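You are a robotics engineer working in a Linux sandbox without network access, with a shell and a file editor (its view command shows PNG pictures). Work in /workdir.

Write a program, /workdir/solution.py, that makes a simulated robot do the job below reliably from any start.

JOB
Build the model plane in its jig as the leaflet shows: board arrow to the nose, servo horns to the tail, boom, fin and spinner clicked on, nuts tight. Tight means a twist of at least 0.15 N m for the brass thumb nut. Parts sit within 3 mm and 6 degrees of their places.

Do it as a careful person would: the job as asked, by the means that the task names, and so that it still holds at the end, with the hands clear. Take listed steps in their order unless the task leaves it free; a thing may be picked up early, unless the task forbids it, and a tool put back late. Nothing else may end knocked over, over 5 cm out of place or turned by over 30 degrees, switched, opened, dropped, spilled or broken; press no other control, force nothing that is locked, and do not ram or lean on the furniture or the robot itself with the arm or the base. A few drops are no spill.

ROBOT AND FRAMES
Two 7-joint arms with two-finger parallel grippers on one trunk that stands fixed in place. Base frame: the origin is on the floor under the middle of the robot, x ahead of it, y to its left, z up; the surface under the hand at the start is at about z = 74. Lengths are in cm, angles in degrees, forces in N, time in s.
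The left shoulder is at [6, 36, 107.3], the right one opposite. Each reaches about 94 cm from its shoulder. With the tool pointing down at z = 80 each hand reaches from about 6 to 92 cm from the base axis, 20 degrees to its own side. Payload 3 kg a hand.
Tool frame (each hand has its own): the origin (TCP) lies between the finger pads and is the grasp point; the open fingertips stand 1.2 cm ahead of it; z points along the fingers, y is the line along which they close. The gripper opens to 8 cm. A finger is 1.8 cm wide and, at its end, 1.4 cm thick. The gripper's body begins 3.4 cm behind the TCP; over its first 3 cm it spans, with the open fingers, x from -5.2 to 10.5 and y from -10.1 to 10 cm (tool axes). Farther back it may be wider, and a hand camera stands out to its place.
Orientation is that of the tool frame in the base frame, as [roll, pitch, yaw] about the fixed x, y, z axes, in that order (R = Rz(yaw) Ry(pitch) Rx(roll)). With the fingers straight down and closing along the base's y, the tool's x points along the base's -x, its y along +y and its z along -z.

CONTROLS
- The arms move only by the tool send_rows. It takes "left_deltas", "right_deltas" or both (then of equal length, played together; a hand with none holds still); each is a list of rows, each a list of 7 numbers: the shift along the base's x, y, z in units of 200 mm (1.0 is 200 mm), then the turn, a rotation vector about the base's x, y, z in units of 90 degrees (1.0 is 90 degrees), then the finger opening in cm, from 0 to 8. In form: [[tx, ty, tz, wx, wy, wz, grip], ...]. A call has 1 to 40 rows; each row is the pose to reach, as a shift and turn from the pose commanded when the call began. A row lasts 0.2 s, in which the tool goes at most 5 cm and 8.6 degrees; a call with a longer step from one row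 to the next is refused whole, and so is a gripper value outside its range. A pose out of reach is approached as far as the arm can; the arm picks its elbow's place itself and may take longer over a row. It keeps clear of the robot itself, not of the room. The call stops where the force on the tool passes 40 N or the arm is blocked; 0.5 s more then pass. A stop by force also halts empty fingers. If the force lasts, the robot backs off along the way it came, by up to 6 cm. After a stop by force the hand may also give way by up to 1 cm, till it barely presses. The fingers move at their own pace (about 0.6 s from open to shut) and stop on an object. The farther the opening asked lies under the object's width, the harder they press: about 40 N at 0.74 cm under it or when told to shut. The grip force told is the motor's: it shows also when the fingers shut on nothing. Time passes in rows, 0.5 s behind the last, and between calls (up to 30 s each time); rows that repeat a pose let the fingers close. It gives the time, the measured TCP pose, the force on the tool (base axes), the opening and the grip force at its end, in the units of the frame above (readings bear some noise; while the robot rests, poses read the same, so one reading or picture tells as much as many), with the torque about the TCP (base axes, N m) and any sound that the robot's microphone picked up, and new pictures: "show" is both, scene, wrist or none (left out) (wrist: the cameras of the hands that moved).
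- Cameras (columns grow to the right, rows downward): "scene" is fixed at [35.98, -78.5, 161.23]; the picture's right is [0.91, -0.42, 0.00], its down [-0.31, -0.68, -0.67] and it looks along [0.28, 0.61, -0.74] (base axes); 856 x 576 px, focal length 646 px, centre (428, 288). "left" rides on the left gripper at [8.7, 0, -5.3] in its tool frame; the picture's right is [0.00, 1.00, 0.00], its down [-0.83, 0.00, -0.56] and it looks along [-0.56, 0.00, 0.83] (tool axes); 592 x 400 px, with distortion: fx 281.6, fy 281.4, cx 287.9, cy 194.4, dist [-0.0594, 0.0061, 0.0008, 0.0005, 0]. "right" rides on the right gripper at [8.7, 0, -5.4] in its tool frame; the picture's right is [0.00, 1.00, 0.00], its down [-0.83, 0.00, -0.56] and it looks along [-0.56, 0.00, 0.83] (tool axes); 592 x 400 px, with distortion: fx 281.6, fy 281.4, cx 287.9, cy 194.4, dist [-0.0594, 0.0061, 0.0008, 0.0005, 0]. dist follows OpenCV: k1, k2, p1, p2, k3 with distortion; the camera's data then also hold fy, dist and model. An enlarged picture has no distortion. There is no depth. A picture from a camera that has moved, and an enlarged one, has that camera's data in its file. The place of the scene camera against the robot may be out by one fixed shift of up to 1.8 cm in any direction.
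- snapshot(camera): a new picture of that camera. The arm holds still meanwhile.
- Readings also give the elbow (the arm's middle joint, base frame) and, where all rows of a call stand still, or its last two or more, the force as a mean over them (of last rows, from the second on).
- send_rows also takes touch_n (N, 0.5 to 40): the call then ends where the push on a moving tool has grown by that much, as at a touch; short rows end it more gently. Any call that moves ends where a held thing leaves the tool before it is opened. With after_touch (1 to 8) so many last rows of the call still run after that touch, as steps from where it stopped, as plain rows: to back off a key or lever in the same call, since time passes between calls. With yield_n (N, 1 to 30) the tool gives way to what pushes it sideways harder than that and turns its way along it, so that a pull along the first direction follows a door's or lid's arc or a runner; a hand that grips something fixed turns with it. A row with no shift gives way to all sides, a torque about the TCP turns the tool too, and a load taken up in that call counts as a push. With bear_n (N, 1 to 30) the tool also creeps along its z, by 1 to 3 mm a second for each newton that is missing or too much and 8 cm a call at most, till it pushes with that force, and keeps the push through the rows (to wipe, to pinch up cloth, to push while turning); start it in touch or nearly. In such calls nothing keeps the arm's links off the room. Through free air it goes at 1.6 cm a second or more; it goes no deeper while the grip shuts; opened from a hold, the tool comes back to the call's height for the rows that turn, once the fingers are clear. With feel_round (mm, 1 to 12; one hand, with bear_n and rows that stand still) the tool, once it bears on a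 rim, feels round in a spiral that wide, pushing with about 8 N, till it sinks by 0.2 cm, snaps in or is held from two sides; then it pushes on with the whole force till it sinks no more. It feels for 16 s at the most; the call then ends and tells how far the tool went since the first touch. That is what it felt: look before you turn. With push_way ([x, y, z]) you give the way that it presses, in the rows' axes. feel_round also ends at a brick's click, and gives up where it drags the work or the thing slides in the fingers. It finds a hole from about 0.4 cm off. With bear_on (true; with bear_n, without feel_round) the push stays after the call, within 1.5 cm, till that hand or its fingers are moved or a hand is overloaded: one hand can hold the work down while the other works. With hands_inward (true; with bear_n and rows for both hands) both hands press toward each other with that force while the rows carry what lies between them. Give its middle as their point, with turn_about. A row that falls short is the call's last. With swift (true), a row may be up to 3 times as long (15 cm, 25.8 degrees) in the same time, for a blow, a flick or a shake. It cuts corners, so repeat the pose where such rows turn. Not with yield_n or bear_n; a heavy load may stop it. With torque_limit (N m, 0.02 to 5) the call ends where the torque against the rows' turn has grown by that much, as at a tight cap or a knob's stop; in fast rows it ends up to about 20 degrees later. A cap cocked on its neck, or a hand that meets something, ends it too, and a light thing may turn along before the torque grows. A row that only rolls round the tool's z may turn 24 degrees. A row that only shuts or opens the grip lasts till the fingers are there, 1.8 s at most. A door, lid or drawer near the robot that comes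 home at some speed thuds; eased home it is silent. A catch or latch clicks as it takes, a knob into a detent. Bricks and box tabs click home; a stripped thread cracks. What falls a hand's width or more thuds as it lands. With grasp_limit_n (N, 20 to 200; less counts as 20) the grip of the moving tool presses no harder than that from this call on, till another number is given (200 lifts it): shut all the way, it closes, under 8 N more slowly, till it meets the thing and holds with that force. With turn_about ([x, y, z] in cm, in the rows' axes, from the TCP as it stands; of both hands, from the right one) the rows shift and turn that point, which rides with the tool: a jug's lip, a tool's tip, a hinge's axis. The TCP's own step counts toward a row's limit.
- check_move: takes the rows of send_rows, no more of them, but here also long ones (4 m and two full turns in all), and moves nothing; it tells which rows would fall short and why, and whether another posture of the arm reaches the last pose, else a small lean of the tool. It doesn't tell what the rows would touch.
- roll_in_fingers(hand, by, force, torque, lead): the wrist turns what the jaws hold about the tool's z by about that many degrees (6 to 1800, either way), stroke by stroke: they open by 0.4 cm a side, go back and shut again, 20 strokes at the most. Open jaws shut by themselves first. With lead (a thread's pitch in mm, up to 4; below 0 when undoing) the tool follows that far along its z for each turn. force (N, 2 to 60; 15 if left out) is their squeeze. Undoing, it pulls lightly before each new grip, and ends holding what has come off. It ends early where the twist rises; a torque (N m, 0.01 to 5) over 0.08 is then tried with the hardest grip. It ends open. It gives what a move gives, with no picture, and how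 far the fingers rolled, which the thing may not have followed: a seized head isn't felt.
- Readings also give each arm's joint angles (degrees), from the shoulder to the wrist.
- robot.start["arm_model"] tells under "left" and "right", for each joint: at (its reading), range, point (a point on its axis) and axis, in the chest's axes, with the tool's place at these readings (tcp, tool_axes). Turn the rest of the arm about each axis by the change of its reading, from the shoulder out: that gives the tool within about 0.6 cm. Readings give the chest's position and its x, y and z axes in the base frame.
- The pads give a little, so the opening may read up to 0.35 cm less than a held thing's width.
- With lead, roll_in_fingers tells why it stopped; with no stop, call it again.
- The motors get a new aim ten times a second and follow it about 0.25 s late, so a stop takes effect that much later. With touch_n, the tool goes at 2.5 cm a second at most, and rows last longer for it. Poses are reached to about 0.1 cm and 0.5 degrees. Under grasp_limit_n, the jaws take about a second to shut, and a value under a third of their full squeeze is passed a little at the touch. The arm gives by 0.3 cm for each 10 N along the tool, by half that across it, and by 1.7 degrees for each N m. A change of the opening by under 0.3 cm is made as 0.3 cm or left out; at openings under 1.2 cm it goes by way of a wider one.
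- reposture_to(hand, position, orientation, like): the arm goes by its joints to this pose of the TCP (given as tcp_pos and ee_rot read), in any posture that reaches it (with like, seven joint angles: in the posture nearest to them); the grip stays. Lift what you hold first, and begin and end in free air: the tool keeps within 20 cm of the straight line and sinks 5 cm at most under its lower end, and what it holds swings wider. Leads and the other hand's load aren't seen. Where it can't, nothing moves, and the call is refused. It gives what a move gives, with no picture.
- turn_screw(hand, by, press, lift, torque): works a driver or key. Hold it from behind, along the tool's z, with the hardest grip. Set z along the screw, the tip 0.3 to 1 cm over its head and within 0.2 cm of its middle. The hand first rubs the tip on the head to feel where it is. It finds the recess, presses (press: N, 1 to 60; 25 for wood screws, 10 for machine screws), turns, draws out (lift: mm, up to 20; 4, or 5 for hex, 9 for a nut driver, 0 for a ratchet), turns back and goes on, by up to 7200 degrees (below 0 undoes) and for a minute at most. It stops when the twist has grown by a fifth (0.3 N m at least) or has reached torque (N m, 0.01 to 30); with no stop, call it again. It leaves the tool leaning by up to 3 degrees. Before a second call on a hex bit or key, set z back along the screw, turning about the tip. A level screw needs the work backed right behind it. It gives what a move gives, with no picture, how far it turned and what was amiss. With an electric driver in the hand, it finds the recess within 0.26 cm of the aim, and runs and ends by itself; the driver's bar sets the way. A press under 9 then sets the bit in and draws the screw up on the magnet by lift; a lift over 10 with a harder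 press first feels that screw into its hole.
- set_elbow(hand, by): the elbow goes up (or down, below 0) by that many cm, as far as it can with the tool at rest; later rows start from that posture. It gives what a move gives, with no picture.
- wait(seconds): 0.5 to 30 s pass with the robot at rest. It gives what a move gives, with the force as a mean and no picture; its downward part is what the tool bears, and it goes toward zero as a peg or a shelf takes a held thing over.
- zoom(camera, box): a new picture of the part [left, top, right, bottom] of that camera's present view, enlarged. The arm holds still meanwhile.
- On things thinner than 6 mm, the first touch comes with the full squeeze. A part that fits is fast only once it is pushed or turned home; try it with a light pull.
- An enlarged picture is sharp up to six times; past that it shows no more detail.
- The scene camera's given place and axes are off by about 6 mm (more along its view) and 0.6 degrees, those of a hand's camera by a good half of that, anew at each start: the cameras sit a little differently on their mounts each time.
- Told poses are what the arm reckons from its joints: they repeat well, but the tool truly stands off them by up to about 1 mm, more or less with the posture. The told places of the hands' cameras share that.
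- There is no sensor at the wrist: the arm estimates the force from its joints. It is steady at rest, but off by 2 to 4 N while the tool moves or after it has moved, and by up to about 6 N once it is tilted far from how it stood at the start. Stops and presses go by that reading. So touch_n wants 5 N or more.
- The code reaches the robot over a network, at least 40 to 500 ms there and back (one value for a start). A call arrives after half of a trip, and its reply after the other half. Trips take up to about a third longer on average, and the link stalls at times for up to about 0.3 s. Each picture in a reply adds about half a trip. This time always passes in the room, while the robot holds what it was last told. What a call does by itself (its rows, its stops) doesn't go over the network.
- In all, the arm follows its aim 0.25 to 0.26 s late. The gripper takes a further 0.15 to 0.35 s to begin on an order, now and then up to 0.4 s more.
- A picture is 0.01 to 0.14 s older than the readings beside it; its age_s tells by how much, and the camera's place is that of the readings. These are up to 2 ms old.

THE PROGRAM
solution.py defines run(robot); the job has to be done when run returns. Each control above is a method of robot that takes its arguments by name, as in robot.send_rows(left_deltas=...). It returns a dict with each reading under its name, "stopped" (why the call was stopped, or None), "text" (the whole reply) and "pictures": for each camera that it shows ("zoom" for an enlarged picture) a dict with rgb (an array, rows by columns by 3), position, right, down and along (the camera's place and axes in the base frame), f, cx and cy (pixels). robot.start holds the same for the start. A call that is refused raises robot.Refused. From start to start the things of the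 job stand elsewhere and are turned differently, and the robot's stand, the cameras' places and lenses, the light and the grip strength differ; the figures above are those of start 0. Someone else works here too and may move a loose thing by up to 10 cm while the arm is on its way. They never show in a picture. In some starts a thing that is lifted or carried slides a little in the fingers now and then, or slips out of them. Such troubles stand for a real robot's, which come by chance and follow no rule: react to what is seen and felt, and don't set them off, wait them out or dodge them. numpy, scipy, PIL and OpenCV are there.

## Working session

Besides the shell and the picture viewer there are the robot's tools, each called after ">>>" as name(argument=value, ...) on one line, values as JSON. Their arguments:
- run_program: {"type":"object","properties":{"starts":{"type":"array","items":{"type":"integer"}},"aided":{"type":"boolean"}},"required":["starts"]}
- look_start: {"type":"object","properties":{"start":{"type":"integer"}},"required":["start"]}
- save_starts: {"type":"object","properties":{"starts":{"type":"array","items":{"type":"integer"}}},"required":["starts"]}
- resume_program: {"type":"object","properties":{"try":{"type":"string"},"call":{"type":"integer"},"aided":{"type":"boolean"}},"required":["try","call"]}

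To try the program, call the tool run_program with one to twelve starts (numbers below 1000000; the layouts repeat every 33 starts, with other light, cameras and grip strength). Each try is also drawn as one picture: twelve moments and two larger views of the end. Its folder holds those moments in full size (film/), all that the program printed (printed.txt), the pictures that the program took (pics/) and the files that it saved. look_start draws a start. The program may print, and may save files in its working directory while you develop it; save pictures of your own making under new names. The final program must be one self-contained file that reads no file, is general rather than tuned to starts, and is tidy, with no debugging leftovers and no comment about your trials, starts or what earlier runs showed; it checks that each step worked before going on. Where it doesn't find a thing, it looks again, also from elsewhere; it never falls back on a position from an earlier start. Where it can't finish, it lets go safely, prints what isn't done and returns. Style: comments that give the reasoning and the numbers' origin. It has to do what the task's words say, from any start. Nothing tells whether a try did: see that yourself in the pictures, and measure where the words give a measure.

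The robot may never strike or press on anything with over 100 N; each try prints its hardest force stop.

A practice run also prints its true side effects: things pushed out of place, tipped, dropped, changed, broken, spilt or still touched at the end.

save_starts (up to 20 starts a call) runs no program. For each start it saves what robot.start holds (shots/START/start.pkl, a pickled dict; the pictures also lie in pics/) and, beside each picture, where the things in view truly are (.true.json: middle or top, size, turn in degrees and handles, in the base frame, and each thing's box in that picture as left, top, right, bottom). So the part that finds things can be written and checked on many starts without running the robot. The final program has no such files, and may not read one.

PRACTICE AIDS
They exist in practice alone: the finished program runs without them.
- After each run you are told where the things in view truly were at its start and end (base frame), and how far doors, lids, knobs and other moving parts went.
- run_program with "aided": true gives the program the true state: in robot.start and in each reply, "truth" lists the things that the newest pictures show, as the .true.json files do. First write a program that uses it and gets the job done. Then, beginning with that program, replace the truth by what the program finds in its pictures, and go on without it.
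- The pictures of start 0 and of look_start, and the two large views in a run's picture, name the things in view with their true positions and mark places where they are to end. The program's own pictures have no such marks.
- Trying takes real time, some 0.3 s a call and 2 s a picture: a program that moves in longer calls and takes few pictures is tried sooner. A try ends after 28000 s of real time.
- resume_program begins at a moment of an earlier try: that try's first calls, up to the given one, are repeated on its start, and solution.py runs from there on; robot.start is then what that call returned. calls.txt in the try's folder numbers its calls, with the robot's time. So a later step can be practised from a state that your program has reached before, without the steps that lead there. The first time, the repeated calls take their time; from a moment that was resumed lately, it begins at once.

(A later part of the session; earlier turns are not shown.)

View /workdir/runs/051_start31/film.png

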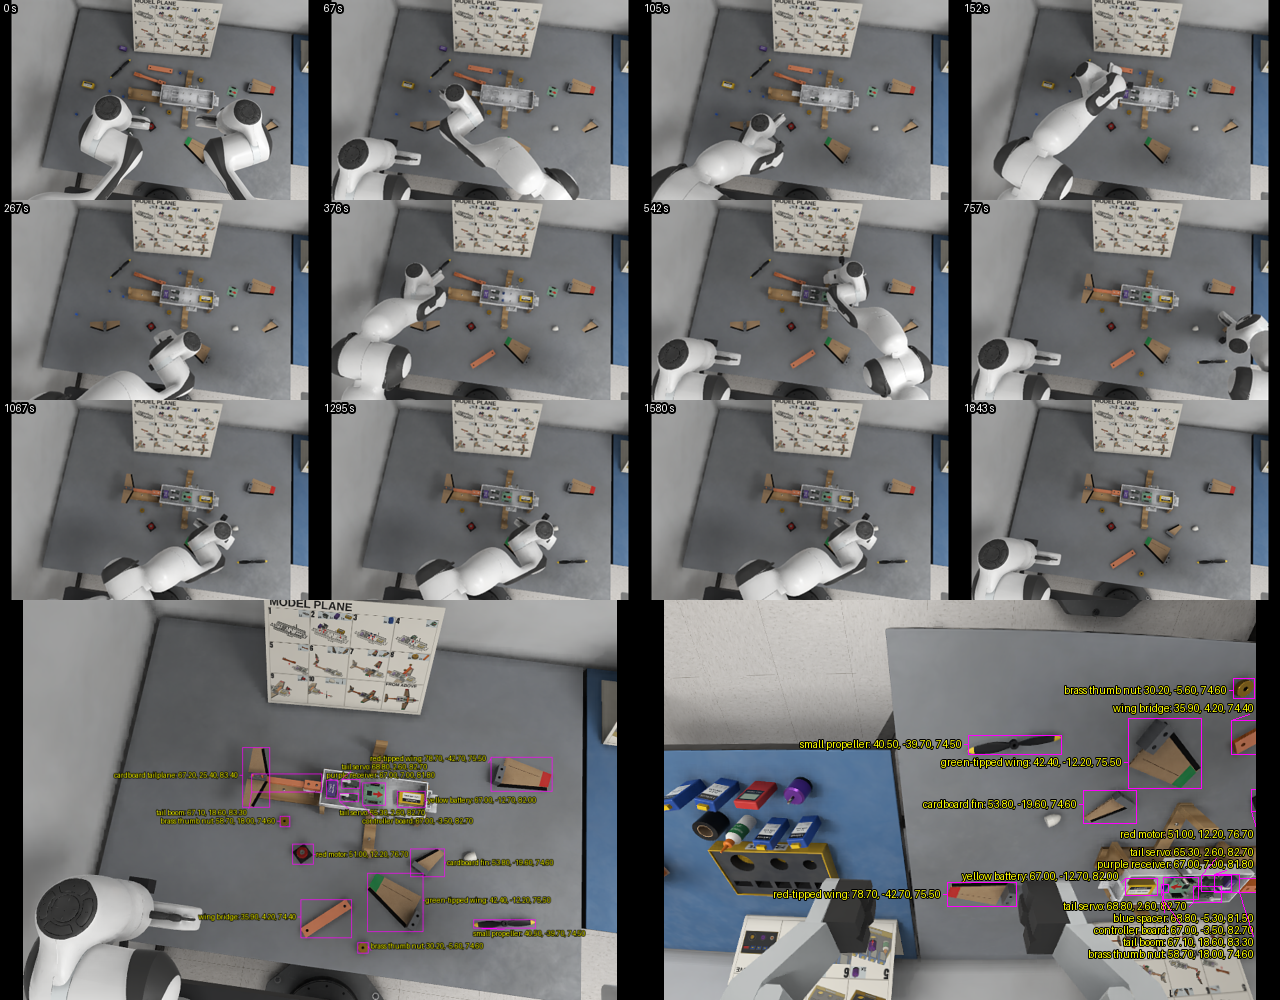

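```bash
cd /workdir; wc -l src/*.py; cat src/i_plan.py
```

```text
   224 src/a_geom.py
   167 src/b_kit.py
   258 src/c_vision.py
   127 src/d_find.py
   171 src/d_kinds.py
   130 src/e_chain.py
   209 src/f_arm.py
   111 src/g_grip.py
   297 src/h_bench.py
   526 src/i_plan.py
   503 src/j_job.py
  2723 total


# ----------------------------------------------------------------------------------------------
# Choosing arm and grip for a part, and the stops on the table that it may need on its way.
# ----------------------------------------------------------------------------------------------

# From this far back along the tool the camera sees a part at 37 degrees to the fingers.
HOVER = 6.5


def lean(R):
    """The cost of tool axes: fingers straight down are best, and the line that they close along should be level."""
    down = np.degrees(np.arccos(np.clip(-R[..., 2, 2], -1, 1)))
    tilt = np.degrees(np.arcsin(np.minimum(np.abs(R[..., 2, 1]), 1)))
    return np.where((down < 92) & (tilt < 22), (down / 55) ** 2 + (tilt / 15) ** 2, np.inf)


class Stance:
    """An arm's way to stand at a part in the pose T: the margins' costs over a grip's shifts, and all other cost."""

    def __init__(self, T, crowding, cost):
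        self.T, self.crowding, self.cost = T, crowding, cost


class Station:
    """Where a part is taken or left: any of some poses, which it leaves or enters by the shift `out`.
    That of a `step` is its seat, or lies `short` of it."""

    def __init__(self, bench, poses, obstacles, margins, out=3 * Z, step=None, short=0.0):
        self.bench, self.poses, self.obstacles, self.margins = bench, np.array(poses), obstacles, margins
        self.out, self.step, self.short, self.known = out, step, short, {}
        self.upright = step is not None and step.fix == "thread"
        middle = self.poses[:, :3, 3].mean(0)
        self.points = obstacles.points[np.sum((obstacles.points - middle) ** 2, 1) < 34 ** 2]
        self.arms = [arm for arm in bench.arms if np.linalg.norm((middle - arm.chain.shoulder)[:2]) < 104]

    def leans(self, grip):
        costs = lean(self.poses @ grip.T)
        return np.where(costs < 1e-3, costs, np.inf) if self.upright else costs

    def stances(self, grip, arm):
        """The few best ways for that arm to stand here with that grip."""
        if grip not in self.known:
            self.known[grip] = [Stance(T, grip.crowding(T, self.points, self.bench.plane[2, 3], self.margins)
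                                       + np.where(self.upright * grip.sideways, np.inf, 0)[:, None], cost)
                                for T, cost in zip(self.poses, self.leans(grip)) if cost < np.inf]
        if (grip, arm) not in self.known:
            found = []
            for stance in self.known[grip]:
                costs = grip.costs + stance.crowding
                tool = stance.T @ grip.at(costs.argmin())
                if costs.min() < np.inf and np.linalg.norm((tool[:3, 3] - arm.chain.shoulder)[:2]) < 90 \
                        and self.obstacles.walled(apply(tool, PALM.points)) > 0.3:
                    q, strain = arm.chain.posture(tool)
                    if strain < 8 and self.obstacles.arm_gap(arm, q) > -0.5:
                        found.append((costs.min(), Stance(stance.T, stance.crowding, stance.cost + 0.4 * strain)))
            self.known[grip, arm] = [stance for _, stance in sorted(found, key=lambda f: f[0] + f[1].cost)[:5]]
        return self.known[grip, arm]

    def margin(self, cost):
        return next(margin for margin in self.margins if margin.cost == cost)


class Move:
    """One arm carries a part from `source` to `goal`, with the tool at `hold` in the part's frame.
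    The empty hand comes from `behind` and leaves that way, in the tool's axes."""

    behind = -Z

    def __init__(self, arm, grip, take, taken, put, left):
        costs = grip.costs + taken.crowding + left.crowding
        index = costs.argmin()
        self.cost = costs.flat[index] + taken.cost + left.cost
        if self.cost < np.inf:
            self.arm, self.grip, self.hold, self.source, self.goal = arm, grip, grip.at(index), taken.T, left.T
            self.take, self.put, self.shape, self.site = take, put, grip.shape, grip.T[:3, 3]
            self.opening = min(grip.width + 2 * take.margin(taken.crowding.flat[index]).pads, 8)
            self.release = min(grip.width + 2 * put.margin(left.crowding.flat[index]).pads, 8)

    def __lt__(self, other):
        return self.cost < other.cost

    def follow(self, T, q, shifted, reserve=7):
        """The pose and posture after a straight shift, or None if the arm can't follow it all the way."""
        for s in np.linspace(0, 1, 5):
            here, last = shift(*s * shifted) @ T, q
            q = None if last is None else self.arm.chain.posture(here, last, reserve)[0]
            if q is None or np.abs(q - last).max() > 30 or self.take.obstacles.arm_gap(self.arm, q) < -0.6:
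                return None
        return here, q

    def comes_and_goes(self, bench, taking, leaving):
        """Whether the empty hand gets to the part, by way of its `hover`, and away from it afterwards.
        What has gone wrong twice isn't tried a third time."""
        arm, parked = self.arm, (self.arm.parking, self.arm.parked)
        tried = [move.source @ move.hold for move in bench.failed if move.arm is arm and move.shape is self.shape]
        if sum(np.linalg.norm((T - taking[0])[:3, 3]) < 2 and angle_between(T, taking[0]) < 15 for T in tried) > 1 \
                or min(self.take.obstacles.hand_gaps(taking[0], self.opening)) < 0:
            return False
        self.hover, back = (self.follow(T, q, cm * T[:3, :3] @ self.behind, 2)
                            for (T, q), cm in ((taking, HOVER), (leaving, HOVER / 2)))
        return bool(self.hover and back
                    and bench.route(arm, parked, self.hover, self.take.obstacles.beside(self.shape, self.source), 8)
                    and bench.route(arm, back, parked, self.put.obstacles.beside(self.shape, self.goal), self.release))

    def works(self, bench):
        """Follows the whole move through, and keeps the pose and posture `above` its goal."""
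        taking, leaving = ((T, self.arm.chain.posture(T)[0]) for T in (self.source @ self.hold, self.goal @ self.hold))
        self.above = self.follow(*leaving, self.put.out)
        return bool(self.above and self.comes_and_goes(bench, taking, leaving) and bench.route(
            self.arm, taking, self.above, self.take.obstacles, self.grip.width, (self.shape, inv(self.hold))))

    def swept(self):
        """The poses that the tool and the part go through near where the part lies."""
        return [self.source @ self.hold @ shift(*cm * self.behind) for cm in np.linspace(0, HOVER, 5)], [self.source]


class Drag(Move):
    """A move that draws a part along just over the table.  The jaws may stand askew, and then turn it as they shut."""

    LIFT = 0.25

    def __init__(self, arm, grip, take, taken):
        super().__init__(arm, grip, take, taken, take, taken)
        tool, site = self.source @ self.hold, apply(self.source, grip.T[:3, 3])
        across = self.source[:3, grip.axis] * np.sign(grip.T[grip.axis, 1])
        self.turned = shift(*site) @ turn(Z, np.degrees(swing(Z, across, tool[:3, 1]))) @ shift(*-site) @ self.source

    def swept(self):
        way = (self.goal - self.source)[:3, 3]
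        shifts = [shift(*s * way + self.LIFT * Z) for s in np.linspace(0, 1, 2 + int(np.linalg.norm(way)))]
        return ([S @ self.source @ self.hold for S in shifts] + super().swept()[0],
                [S @ T for S in shifts for T in (self.source, self.turned)])

    def works(self, bench):
        obstacles, (tools, poses) = self.take.obstacles, self.swept()
        if any(obstacles.gap(self.shape, T) < (0.1 if k > 3 else -0.1) for k, T in enumerate(poses)) \
                or any(np.any(np.less(obstacles.hand_gaps(T, self.opening), (0.1, 0.4))) for T in tools[1:]):
            return False
        taking = self.source @ self.hold, self.arm.chain.posture(self.source @ self.hold)[0]
        leaving = self.follow(*taking, (self.goal - self.source)[:3, 3])
        return bool(leaving) and self.comes_and_goes(bench, taking, leaving)


class Push(Drag):
    """A finger pushes a part along the table with one of its four sides.  With the jaws open, most of the gripper's
    body stands to one side of that finger, so this works in corners where no grip does.

    The `numbers` are the tool's yaw, pitch and roll, the finger's place along the tool's y, the length of the push,
    how the hand comes in (0 along its fingers, 1 from straight above), and how high the tip stays over the table
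    and how far beside the part's middle.  Each has a range and a stride."""

    LOW, HIGH, STRIDE = np.array([(-180, 180, 150), (-35, 52, 90), (-30, 30, 60), (-4, 4, 16), (2.5, 17, 30),
                                  (0, 1.3, 5), (0.2, 1.0, 1.6), (-0.4, 0.4, 2.4)]).T
    SINK, GUESSES = 0, 1000

    def __init__(self, arm, part, take, side, numbers):
        self.arm, self.shape, self.source, self.take, self.put = arm, part.shape, part.T, take, take
        self.side, self.numbers, self.site = side, numbers, part.shape.middle
        yaw, pitch, roll, offset, length, steep, *more = numbers
        R = turn(Z, yaw) @ turn(X, roll) @ turn(Y, pitch) @ DOWN
        self.opening = self.release = 2 * abs(offset)
        self.behind = unit(steep * R[2, :3] - (1 - steep) * Z)
        self.cost = (pitch / 50) ** 2 + (roll / 30) ** 2 + length / 12
        tips = [apply(T, shape.cloud) for shape, T in fingers(R, self.opening)[::1 if offset > 0 else -1]]
        self.hold = inv(part.T) @ pose(R, self.place(part, R, tips, *more))
        self.goal = shift(*length * self.way) @ part.T

    def place(self, part, R, tips, lift, beside):
        """Where the TCP starts.  This also settles the `way` that the part goes, the way `off` it at the end,
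        and by how much the finger's `overlap` with the part is more than enough."""
        facing = apply(R, self.side)
        self.way = unit(facing * (1, 1, 0))
        # Coordinates along the push, across it and up from what the part lies on, under its middle.
        frame = pose(np.c_[self.way, np.cross(Z, self.way), Z], np.r_[apply(part.T, self.site)[:2], part.level])
        body, tip = apply(inv(frame) @ part.T, part.shape.cloud), tips[0] @ frame[:3, :3]
        body = body[np.abs(body[:, 1]) < 1]
        z, lowest, top = lift - np.min(tips, (0, 1))[2], tip[:, 2].min(), body[:, 2].max(initial=0)
        face = tip[tip[:, 2] < lowest + np.clip(top - lowest - z, 0.3, 1.5)]
        x, y, self.off = body[:, 0].min(initial=0) - 0.45 - face[:, 0].max(), beside - face[:, 1].mean(), -0.4 * self.way
        # A part that is only caught by its upper third rolls aside, and a side that slants may tip it or ride up on it.
        self.overlap = 0.65 * top + 0.15 - z - tip[np.abs(tip[:, 1] + y) < 0.25, 2].min(initial=9)
        self.cost += (facing[2] / 0.45) ** 2 + lift + abs(beside)
        return apply(frame, (x, y, z))

    def margins(self, empty, full):
        """The room to spare at places along the way, among obstacles without the part and with it."""
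        start, way = self.source @ self.hold, (self.goal - self.source)[:3, 3]
        yield self.overlap
        # The places on the way in, along and out lie 0.5 cm apart, lest a corner be missed between them.
        back = start[:3, :3] @ self.behind
        along = [(s * way - self.SINK * Z, empty) for s in np.linspace(0, 1, 2 + int(2 * np.linalg.norm(way)))]
        places = [(cm * back, full) for cm in np.arange(HOVER, 0, -0.5)] + along[:-1] \
            + [(way + cm * back, empty) for cm in np.arange(0.5, 4, 0.5)]
        # Most pushes don't fit, and a few places far apart show that soonest.
        spread = (places[k::7] for k in (3, 0, 5, 1, 4, 2, 6))
        for shifted, obstacles in itertools.chain([(0 * way, full), along[-1]], *spread):
            yield self.arm.chain.slack(shift(*shifted) @ start) + 0.1
            yield min(np.add(obstacles.hand_gaps(shift(*shifted) @ start, self.opening), (0.1, -0.1)))
        # Far out, the wrist comes down over the fuselage.
        for shifted, _ in (along[0], along[-1]):
            q = self.arm.chain.posture(shift(*shifted) @ start, reserve=2)[0]
            yield 0 if q is None else (empty.arm_gap(self.arm, q) + 1) / 4

    def swept(self):
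        way = (self.goal - self.source)[:3, 3]
        poses = [shift(*s * way) @ self.source for s in np.linspace(0, 1, 2 + int(2 * np.linalg.norm(way)))]
        return [T @ self.hold for T in poses] + Move.swept(self)[0], poses

    def works(self, bench):
        start, way = self.source @ self.hold, (self.goal - self.source)[:3, 3]
        taking = start, self.arm.chain.posture(start, reserve=2)[0]
        leaving = self.follow(*taking, way, 2)
        return bool(leaving) and self.comes_and_goes(bench, taking, leaving)

    def engage(self):
        """What the hand does before it sets off."""


class Wipe(Push):
    """Where no finger gets behind a part, a fingertip bears on its top and draws it along.
    The last of the `numbers` is the angle from the `side` to that way."""

    LOW, HIGH, STRIDE = np.array([(-180, 180, 150), (-50, 55, 100), (-45, 45, 90), (-4, 4, 16), (2.5, 17, 30),
                                  (0, 1.3, 5), (-50, 50, 150)]).T
    SINK = 0.7

    def place(self, part, R, tips, angle):
        self.way, self.off = apply(turn(Z, angle), self.side), self.SINK * Z
        body, middle = apply(part.T, part.shape.cloud), apply(part.T, self.site)
        top = body[np.linalg.norm((body - middle)[:, :2], axis=1) < 0.7, 2].max(initial=part.level)
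        # The tip's end, an edge or a corner of it comes down on the part; the other finger has to stay off the table.
        lowest, other = np.min(tips, 1)[:, 2]
        self.overlap = top - part.level + other - lowest - 0.2
        return np.r_[(middle - tips[0][tips[0][:, 2] < lowest + 0.12].mean(0))[:2], top + self.SINK - lowest]

    def engage(self):
        self.arm.feel(shift(0, 0, -self.SINK - 0.3) @ self.arm.aim)
        self.arm.bear(-Z, 5)


class Nip(Push):
    """A round part on its side swerves when it is pushed, so the jaws rather take it by its two ends and draw it along.
    The last of the `numbers` are the angle from the `side` to that way, and where its nose comes to lie on the pad."""

    LOW, HIGH, STRIDE = np.array([(-180, 180, 100), (-35, 52, 90), (-20, 20, 50), (0.9, 2.4, 4), (2.5, 17, 30),
                                  (0, 1.3, 5), (-50, 50, 150), (-0.5, 0.5, 2.4), (0, 0.85, 2.4)]).T
    # Only a fifth of all yaws suit it.
    GUESSES = 5000

    def place(self, part, R, tips, angle, sideways, deeper):
        self.way, self.off = apply(turn(Z, angle), self.side), 0 * Z
        length, along = part.shape.size[2], R[:3, 1] @ part.T[:3, 2]
        tcp = apply(part.T, length * Z) - apply(R, (sideways, along * length / 2, deeper))
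< truncated lines 268-292 >
...        for way in ring(0, 0, 0, 1, 72)]
        self.here = self.cost(np.zeros(3))

    def cost(self, way):
        reach = min(np.linalg.norm((self.middle + way - arm.chain.shoulder)[:2]) for arm in self.bench.arms)
        (x, y), narrow = (self.tall - (self.middle + way)[:2]).T, np.zeros(6)
        # How far tall things reach into a circle of 12 cm, along each of six lines through its middle.
        np.maximum.at(narrow, (np.degrees(np.arctan2(y, x)) // 30 % 6).astype(int), 12 - np.hypot(x, y))
        return narrow.max() / 4 + narrow.mean() / 2 + max(reach - 75, 0) / 2 + max(35 - reach, 0) \
            + max(3 - self.every.query(self.outline + way[:2], distance_upper_bound=3)[0].min(), 0) / 2

    def blocked(self, way, veer=0):
        return np.linalg.norm(way) > self.free[round((np.degrees(np.arctan2(way[1], way[0])) + veer) / 5) % 72]

    def gain(self, way):
        """How much better the place at the end of that shift is; nothing if the part can't slide there."""
        return 0 if self.blocked(way) else self.here - self.cost(way)

    def risk(self, way):
        """A part that is pushed may veer by some 10 degrees: the cost of what it would then run into."""
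        return 0.7 * sum(self.blocked(way, veer) for veer in (-10, -5, 5, 10))


def moves(kind, take, put):
    """The moves from one station to another, about in the order of their cost."""
    bounds = [(grip.cost + take.leans(grip).min() + put.leans(grip).min(), grip) for grip in kind.grips]
    waiting = []
    for bound, grip in sorted((b for b in bounds if b[0] < np.inf), key=lambda b: b[0]):
        # What a grip costs beyond this bound is seldom under 0.5.
        while waiting and waiting[0].cost < bound + 0.5:
            yield heapq.heappop(waiting)
        for arm in take.arms:
            if arm in put.arms and grip.costs.min() < np.inf:
                for taken in take.stances(grip, arm):
                    for move in (Move(arm, grip, take, taken, put, left) for left in put.stances(grip, arm)):
                        if move.cost < np.inf:
                            heapq.heappush(waiting, move)
    yield from sorted(waiting)


class Planner(Bench):
    def __init__(self, robot):
        super().__init__(robot)
        self.steps, self.failed, self.touches, spare = leaflet_steps(), [], [], list(self.parts)
        for step in self.steps:
            step.part = spare.pop([part.kind for part in spare].index(step.kind))

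    def target(self, step):
        """Where the step's part belongs, and the way out from there."""
        base = self.plane if step.on is None else step.on.part.T if step.on.part.mounted else self.target(step.on)[0]
        return base @ step.place, base[:3, :3] @ step.out

    def coming(self, steps):
        """The parts of those steps that are still to do, as they will stand."""
        return [(step.kind.shape, self.target(step)[0]) for step in steps if not step.part.mounted]

    def source(self, part, T, obstacles, margins=TAKING):
        return Station(self, [T @ S for S in part.kind.alike], obstacles, margins)

    def seat(self, step, obstacles, short=0.0):
        """The station at the step's place, or `short` of it for a grip that can't go the whole way."""
        T, out = self.target(step)
        return Station(self, [shift(*short * out) @ T @ S for S in step.kind.alike], obstacles, LEAVING,
                       (step.lead + 1 - short) * out, step, short)

    def surroundings(self, step):
        """The things round the step's part as they will stand at its turn."""
        earlier = [other for other in self.steps[:self.steps.index(step)] if not other.part.mounted]
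        return Obstacles(self.plane, self.things(step.part, *[other.part for other in earlier]) + self.coming(earlier))

    def seats(self, step):
        """The step's seat, and one short of it where pegs or a pocket would hold the part there."""
        then, holds = self.surroundings(step), step.lead > 1.05 and not step.level
        return [self.seat(step, then, short) for short in (0, 0.55)[:1 + holds]]

    def spots(self, part, obstacles):
        """Free places on the table, away from the plane as it will be: two in easy reach of both arms, one of each."""
        things = Obstacles(self.plane, obstacles.things + self.coming(self.steps))
        spots = apply(self.plane, [(x, y, 0) for x in range(-52, 46, 2) for y in np.arange(part.shape.radius - 38, 20, 2)])
        free = cKDTree(things.points[:, :2]).query(spots[:, :2])[0] - part.shape.radius
        spots, costs = spots[free > 2], np.maximum(9 - free[free > 2], 0) / 2
        away = np.linalg.norm(spots - part.T[:3, 3], axis=1)
        each = []
        for arm in self.arms:
            reach, apart = (np.linalg.norm((spots - point)[:, :2], axis=1)
                            for point in (arm.chain.shoulder, self.other(arm).parking[:3, 3]))
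            each.append(np.maximum(reach - 62, 0) / 8 + np.maximum(42 - reach, 0) / 6 + np.maximum(32 - apart, 0) / 3)
        chosen = []
        for awkward in (np.max(each, 0), np.max(each, 0), *each):
            chosen += itertools.islice((spot for spot in spots[np.argsort(costs + awkward + away / 60)]
                                        if all(np.linalg.norm(spot - other) > 12 for other in chosen)), 1)
        return chosen

    def stops(self, part, obstacles):
        """Stations on the table, for each way that the part can lie.  The hand can turn a part by some 85 degrees
        between two stops, so the part may also be left on an edge, to rock the last 14 degrees by itself."""
        stations, table = [], self.plane[2, 3]
        for spot in self.spots(part, obstacles):
            for rest in part.kind.rests:
                centred = shift(*-apply(rest, part.shape.middle)[:2]) @ rest
                tilts = [turn(axis, 14 * s) for axis in (X, Y) for s in SIDES]
                for count, rocks in ((18, [np.eye(4)]), (8, tilts))[:1 + (rest[2, :3] @ part.T[2, :3] < 0.7)]:
                    poses = [part.kind.grounded(shift(*spot) @ S @ rock @ centred, table)
                             for S in spins(count) for rock in rocks]
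                    stations.append(Station(self, poses, obstacles, LEAVING[:1]))
        return stations

    def onward(self, part, take, via, seats, count, limit):
        """The first move of a way to one of the seats by `count` of the stops, whose last move costs under the limit."""
        if not count:
            for seat in seats:
                cheap = itertools.takewhile(lambda move: move.cost < limit, moves(part.kind, take, seat))
                sound = (move for move in cheap if move.cost + 3 * move.grip.cost < limit)
                for move in itertools.islice(sound, 12):
                    if move.works(self):
                        return move
            return None
        for stop in via:
            tried = [take.poses[0]]
            for move in itertools.islice(moves(part.kind, take, stop), 80):
                if len(tried) < 6 and time.process_time() < self.patience \
                        and not any(part.kind.same(move.goal, goal, 1, 50) for goal in tried) and move.works(self):
                    tried.append(move.goal)
                    # The part won't lie just as planned, so the hand must have the wider margin there.
                    there = self.source(part, part.kind.settled(move.goal, self.plane[2, 3]),
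                                        (stop if count > 1 else seats[0]).obstacles, TAKING[:1])
                    if self.onward(part, there, via, seats, count - 1, limit):
                        return move
        return None

    def ways(self, part, obstacles, seats, tries):
        """The first move toward one of the seats, for the first of these (stops, limit) pairs that has one, or None."""
        take, via = self.source(part, part.T, obstacles), self.stops(part, obstacles)
        for count, limit in tries:
            self.patience = time.process_time() + 2 * limit + 5
            move = self.onward(part, take, via, seats, count, limit)
            if move:
                return move
        return None

    def plan(self, step):
        """The next move for the step's part, as things will stand at the step's turn, or None.
        A stop on the table is worth it where it leads to a much better hold."""
        return self.ways(step.part, self.surroundings(step), self.seats(step), ((0, 5), (1, 5), (0, 14), (1, 14), (2, 14)))

    def clearing(self, step, room=0.2):
        """A move that takes the step's part from its place now, best to where it can be mounted from, or None.
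        If it has to be a push, that leaves the hand so much `room`."""
        part, now = step.part, self.obstacles(step.part)
        take = self.source(part, part.T, now)
        # What lies upside down is best turned onto its side.
        via = sorted(self.stops(part, now), key=lambda stop: part.T[2, 2] < -0.7 and abs(stop.poses[0][2, 2]) > 0.5)
        best = (move for stop in via for move in itertools.islice(moves(part.kind, take, stop), 12))
        anywhere = next((move for move in best if move.works(self)), None)
        if anywhere:
            return self.ways(part, now, self.seats(step), ((1, 5), (1, 14))) or anywhere
        return self.drag(part, take) or part.rolls and self.push(part, 0.1, Nip) or self.push(part, room)

    def endangered(self, step):
        """Whether the step's part lies where the plane will grow, or where it will be out of the hand's way by then."""
        ahead = self.coming(self.steps[:self.steps.index(step)])
        return Obstacles(self.plane, ahead).gap(step.kind.shape, step.part.T) < 1.5 or not self.plan(step)

    def drag(self, part, take):
        """A way to draw a part that no grip can lift to where the hand has room and reach for it, or None."""
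        places, ways = Places(self, part), np.vstack([ring(0, 0, 0, r, 24) for r in (3, 6, 9, 13, 17)])
        gains = np.array([places.gain(way) - np.linalg.norm(way) / 15 for way in ways])
        goals = [shift(*ways[k]) for k in np.argsort(-gains) if gains[k] > 0.5]
        self.patience = time.process_time() + 60
        # The better half of the places is worth a search through all the pinches.
        half = len(goals) // 2
        for some in filter(None, (goals[:half:1 + half // 15], goals[half::1 + half // 10])):
            for grip in part.kind.pinches(part.T[2, :3]) if time.process_time() < self.patience else ():
                for arm in take.arms if take.leans(grip).min() < np.inf and grip.costs.min() < np.inf else ():
                    for move in (Drag(arm, grip, take, taken) for taken in take.stances(grip, arm)[:2]):
                        for goal in some:
                            move.goal = goal @ move.source
                            if move.works(self):
                                return move
        return None

    def push(self, part, wanted, manner=Push):
        """A way to push a part to a better place with the `wanted` room to spare, or None.  That room is often a narrow
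        one among the numbers: many guesses are strewn over their ranges, then the better ones are varied ever less."""
        places, random, count = Places(self, part), self.random, len(manner.LOW)
        take = self.source(part, part.T, self.obstacles(part))
        empty = Obstacles(self.plane, take.obstacles.things, 0.8).around(places.middle, 36)
        full = empty.beside(part.shape, part.T).around(places.middle, 24)

        def worth(room):
            return 12 * room + 1.5 * (room > wanted)

        def rated(arm, side, numbers, bar):
            push = manner(arm, part, take, side, numbers)
            way = (push.goal - push.source)[:3, 3]
            gain, least = places.gain(way), 0.6
            base = min(gain, 5) - push.cost - places.risk(way) if gain > 0.2 * places.here else -np.inf
            for margin in push.margins(empty, full) if base > -np.inf else ():
                least = min(least, margin)
                if base + worth(least) < bar:
                    break
            return base + worth(least), least, push

        guesses = []
        for arm, side in itertools.product(take.arms, (X, -X, Y, -Y)):
            strewn = random.uniform(manner.LOW, manner.HIGH, (manner.GUESSES, count))
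            guesses += heapq.nlargest(8, (rated(arm, side, numbers, -25) for numbers in strewn))
        for keep, step in ((48, 0.12), (28, 0.06), (16, 0.03), (12, 0.015), (8, 0.01), (6, 0.005)):
            guesses = heapq.nlargest(keep, (guess for guess in guesses if guess[0] > -np.inf))
            for k, _ in itertools.product(range(len(guesses)), range(90)):
                merit, _, push = guesses[k]
                varied = push.numbers + step * manner.STRIDE * random.normal(size=count) * (random.random(count) < 0.5)
                varied[1:] = np.clip(varied, manner.LOW, manner.HIGH)[1:]
                guesses[k] = max(guesses[k], rated(push.arm, push.side, varied, merit))
        self.log("  pushes", [(round(m, 1), round(l, 2)) for m, l, _ in sorted(guesses, reverse=True)[:5]])
        return next((push for _, least, push in sorted(guesses, reverse=True) if least > wanted and push.works(self)), None)

    def second_grip(self, step):
        """A move that takes the step's part where it stands, not quite home, with room to push it on."""
        part, (T, out), obstacles = step.part, self.target(step), self.obstacles(step.part)
        proud = (part.T - T)[:3, 3] @ out
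        for short in (0, 0.15, 0.55) if proud > 0.8 else (0, 0.15):
            seat = self.seat(step, obstacles, short)
            for move in itertools.islice((m for m in moves(part.kind, seat, seat) if m.source is m.goal), 12):
                if move.works(self):
                    move.source = shift(*(proud - short) * out) @ move.goal
                    return move
        return None

    def blocker(self, step, staying, room):
        """The step of the loose part that is most in the way of the hand at this step's part, or None."""
        near = {other: other.part.T for other in self.steps if other is not step and other not in staying
                and not other.part.mounted and other.part.T is not None
                and np.linalg.norm((other.part.T - step.part.T)[:3, 3]) < 20 + other.kind.shape.radius}
        for other in near:
            other.part.T = None
        move = near and self.clearing(step, room)
        for other, T in near.items():
            other.part.T = T
        if not move:
            return None
        tools, poses = move.swept()
        gaps = {}
        for other, T in near.items():
            thing = Obstacles(self.plane, [(other.kind.shape, T)])
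            gaps[other] = min(*(min(thing.hand_gaps(tool, move.opening)) for tool in tools),
                              *(thing.gap(step.kind.shape, place) for place in poses))
        return min(gaps, key=gaps.get) if min(gaps.values()) < 2 else None
```

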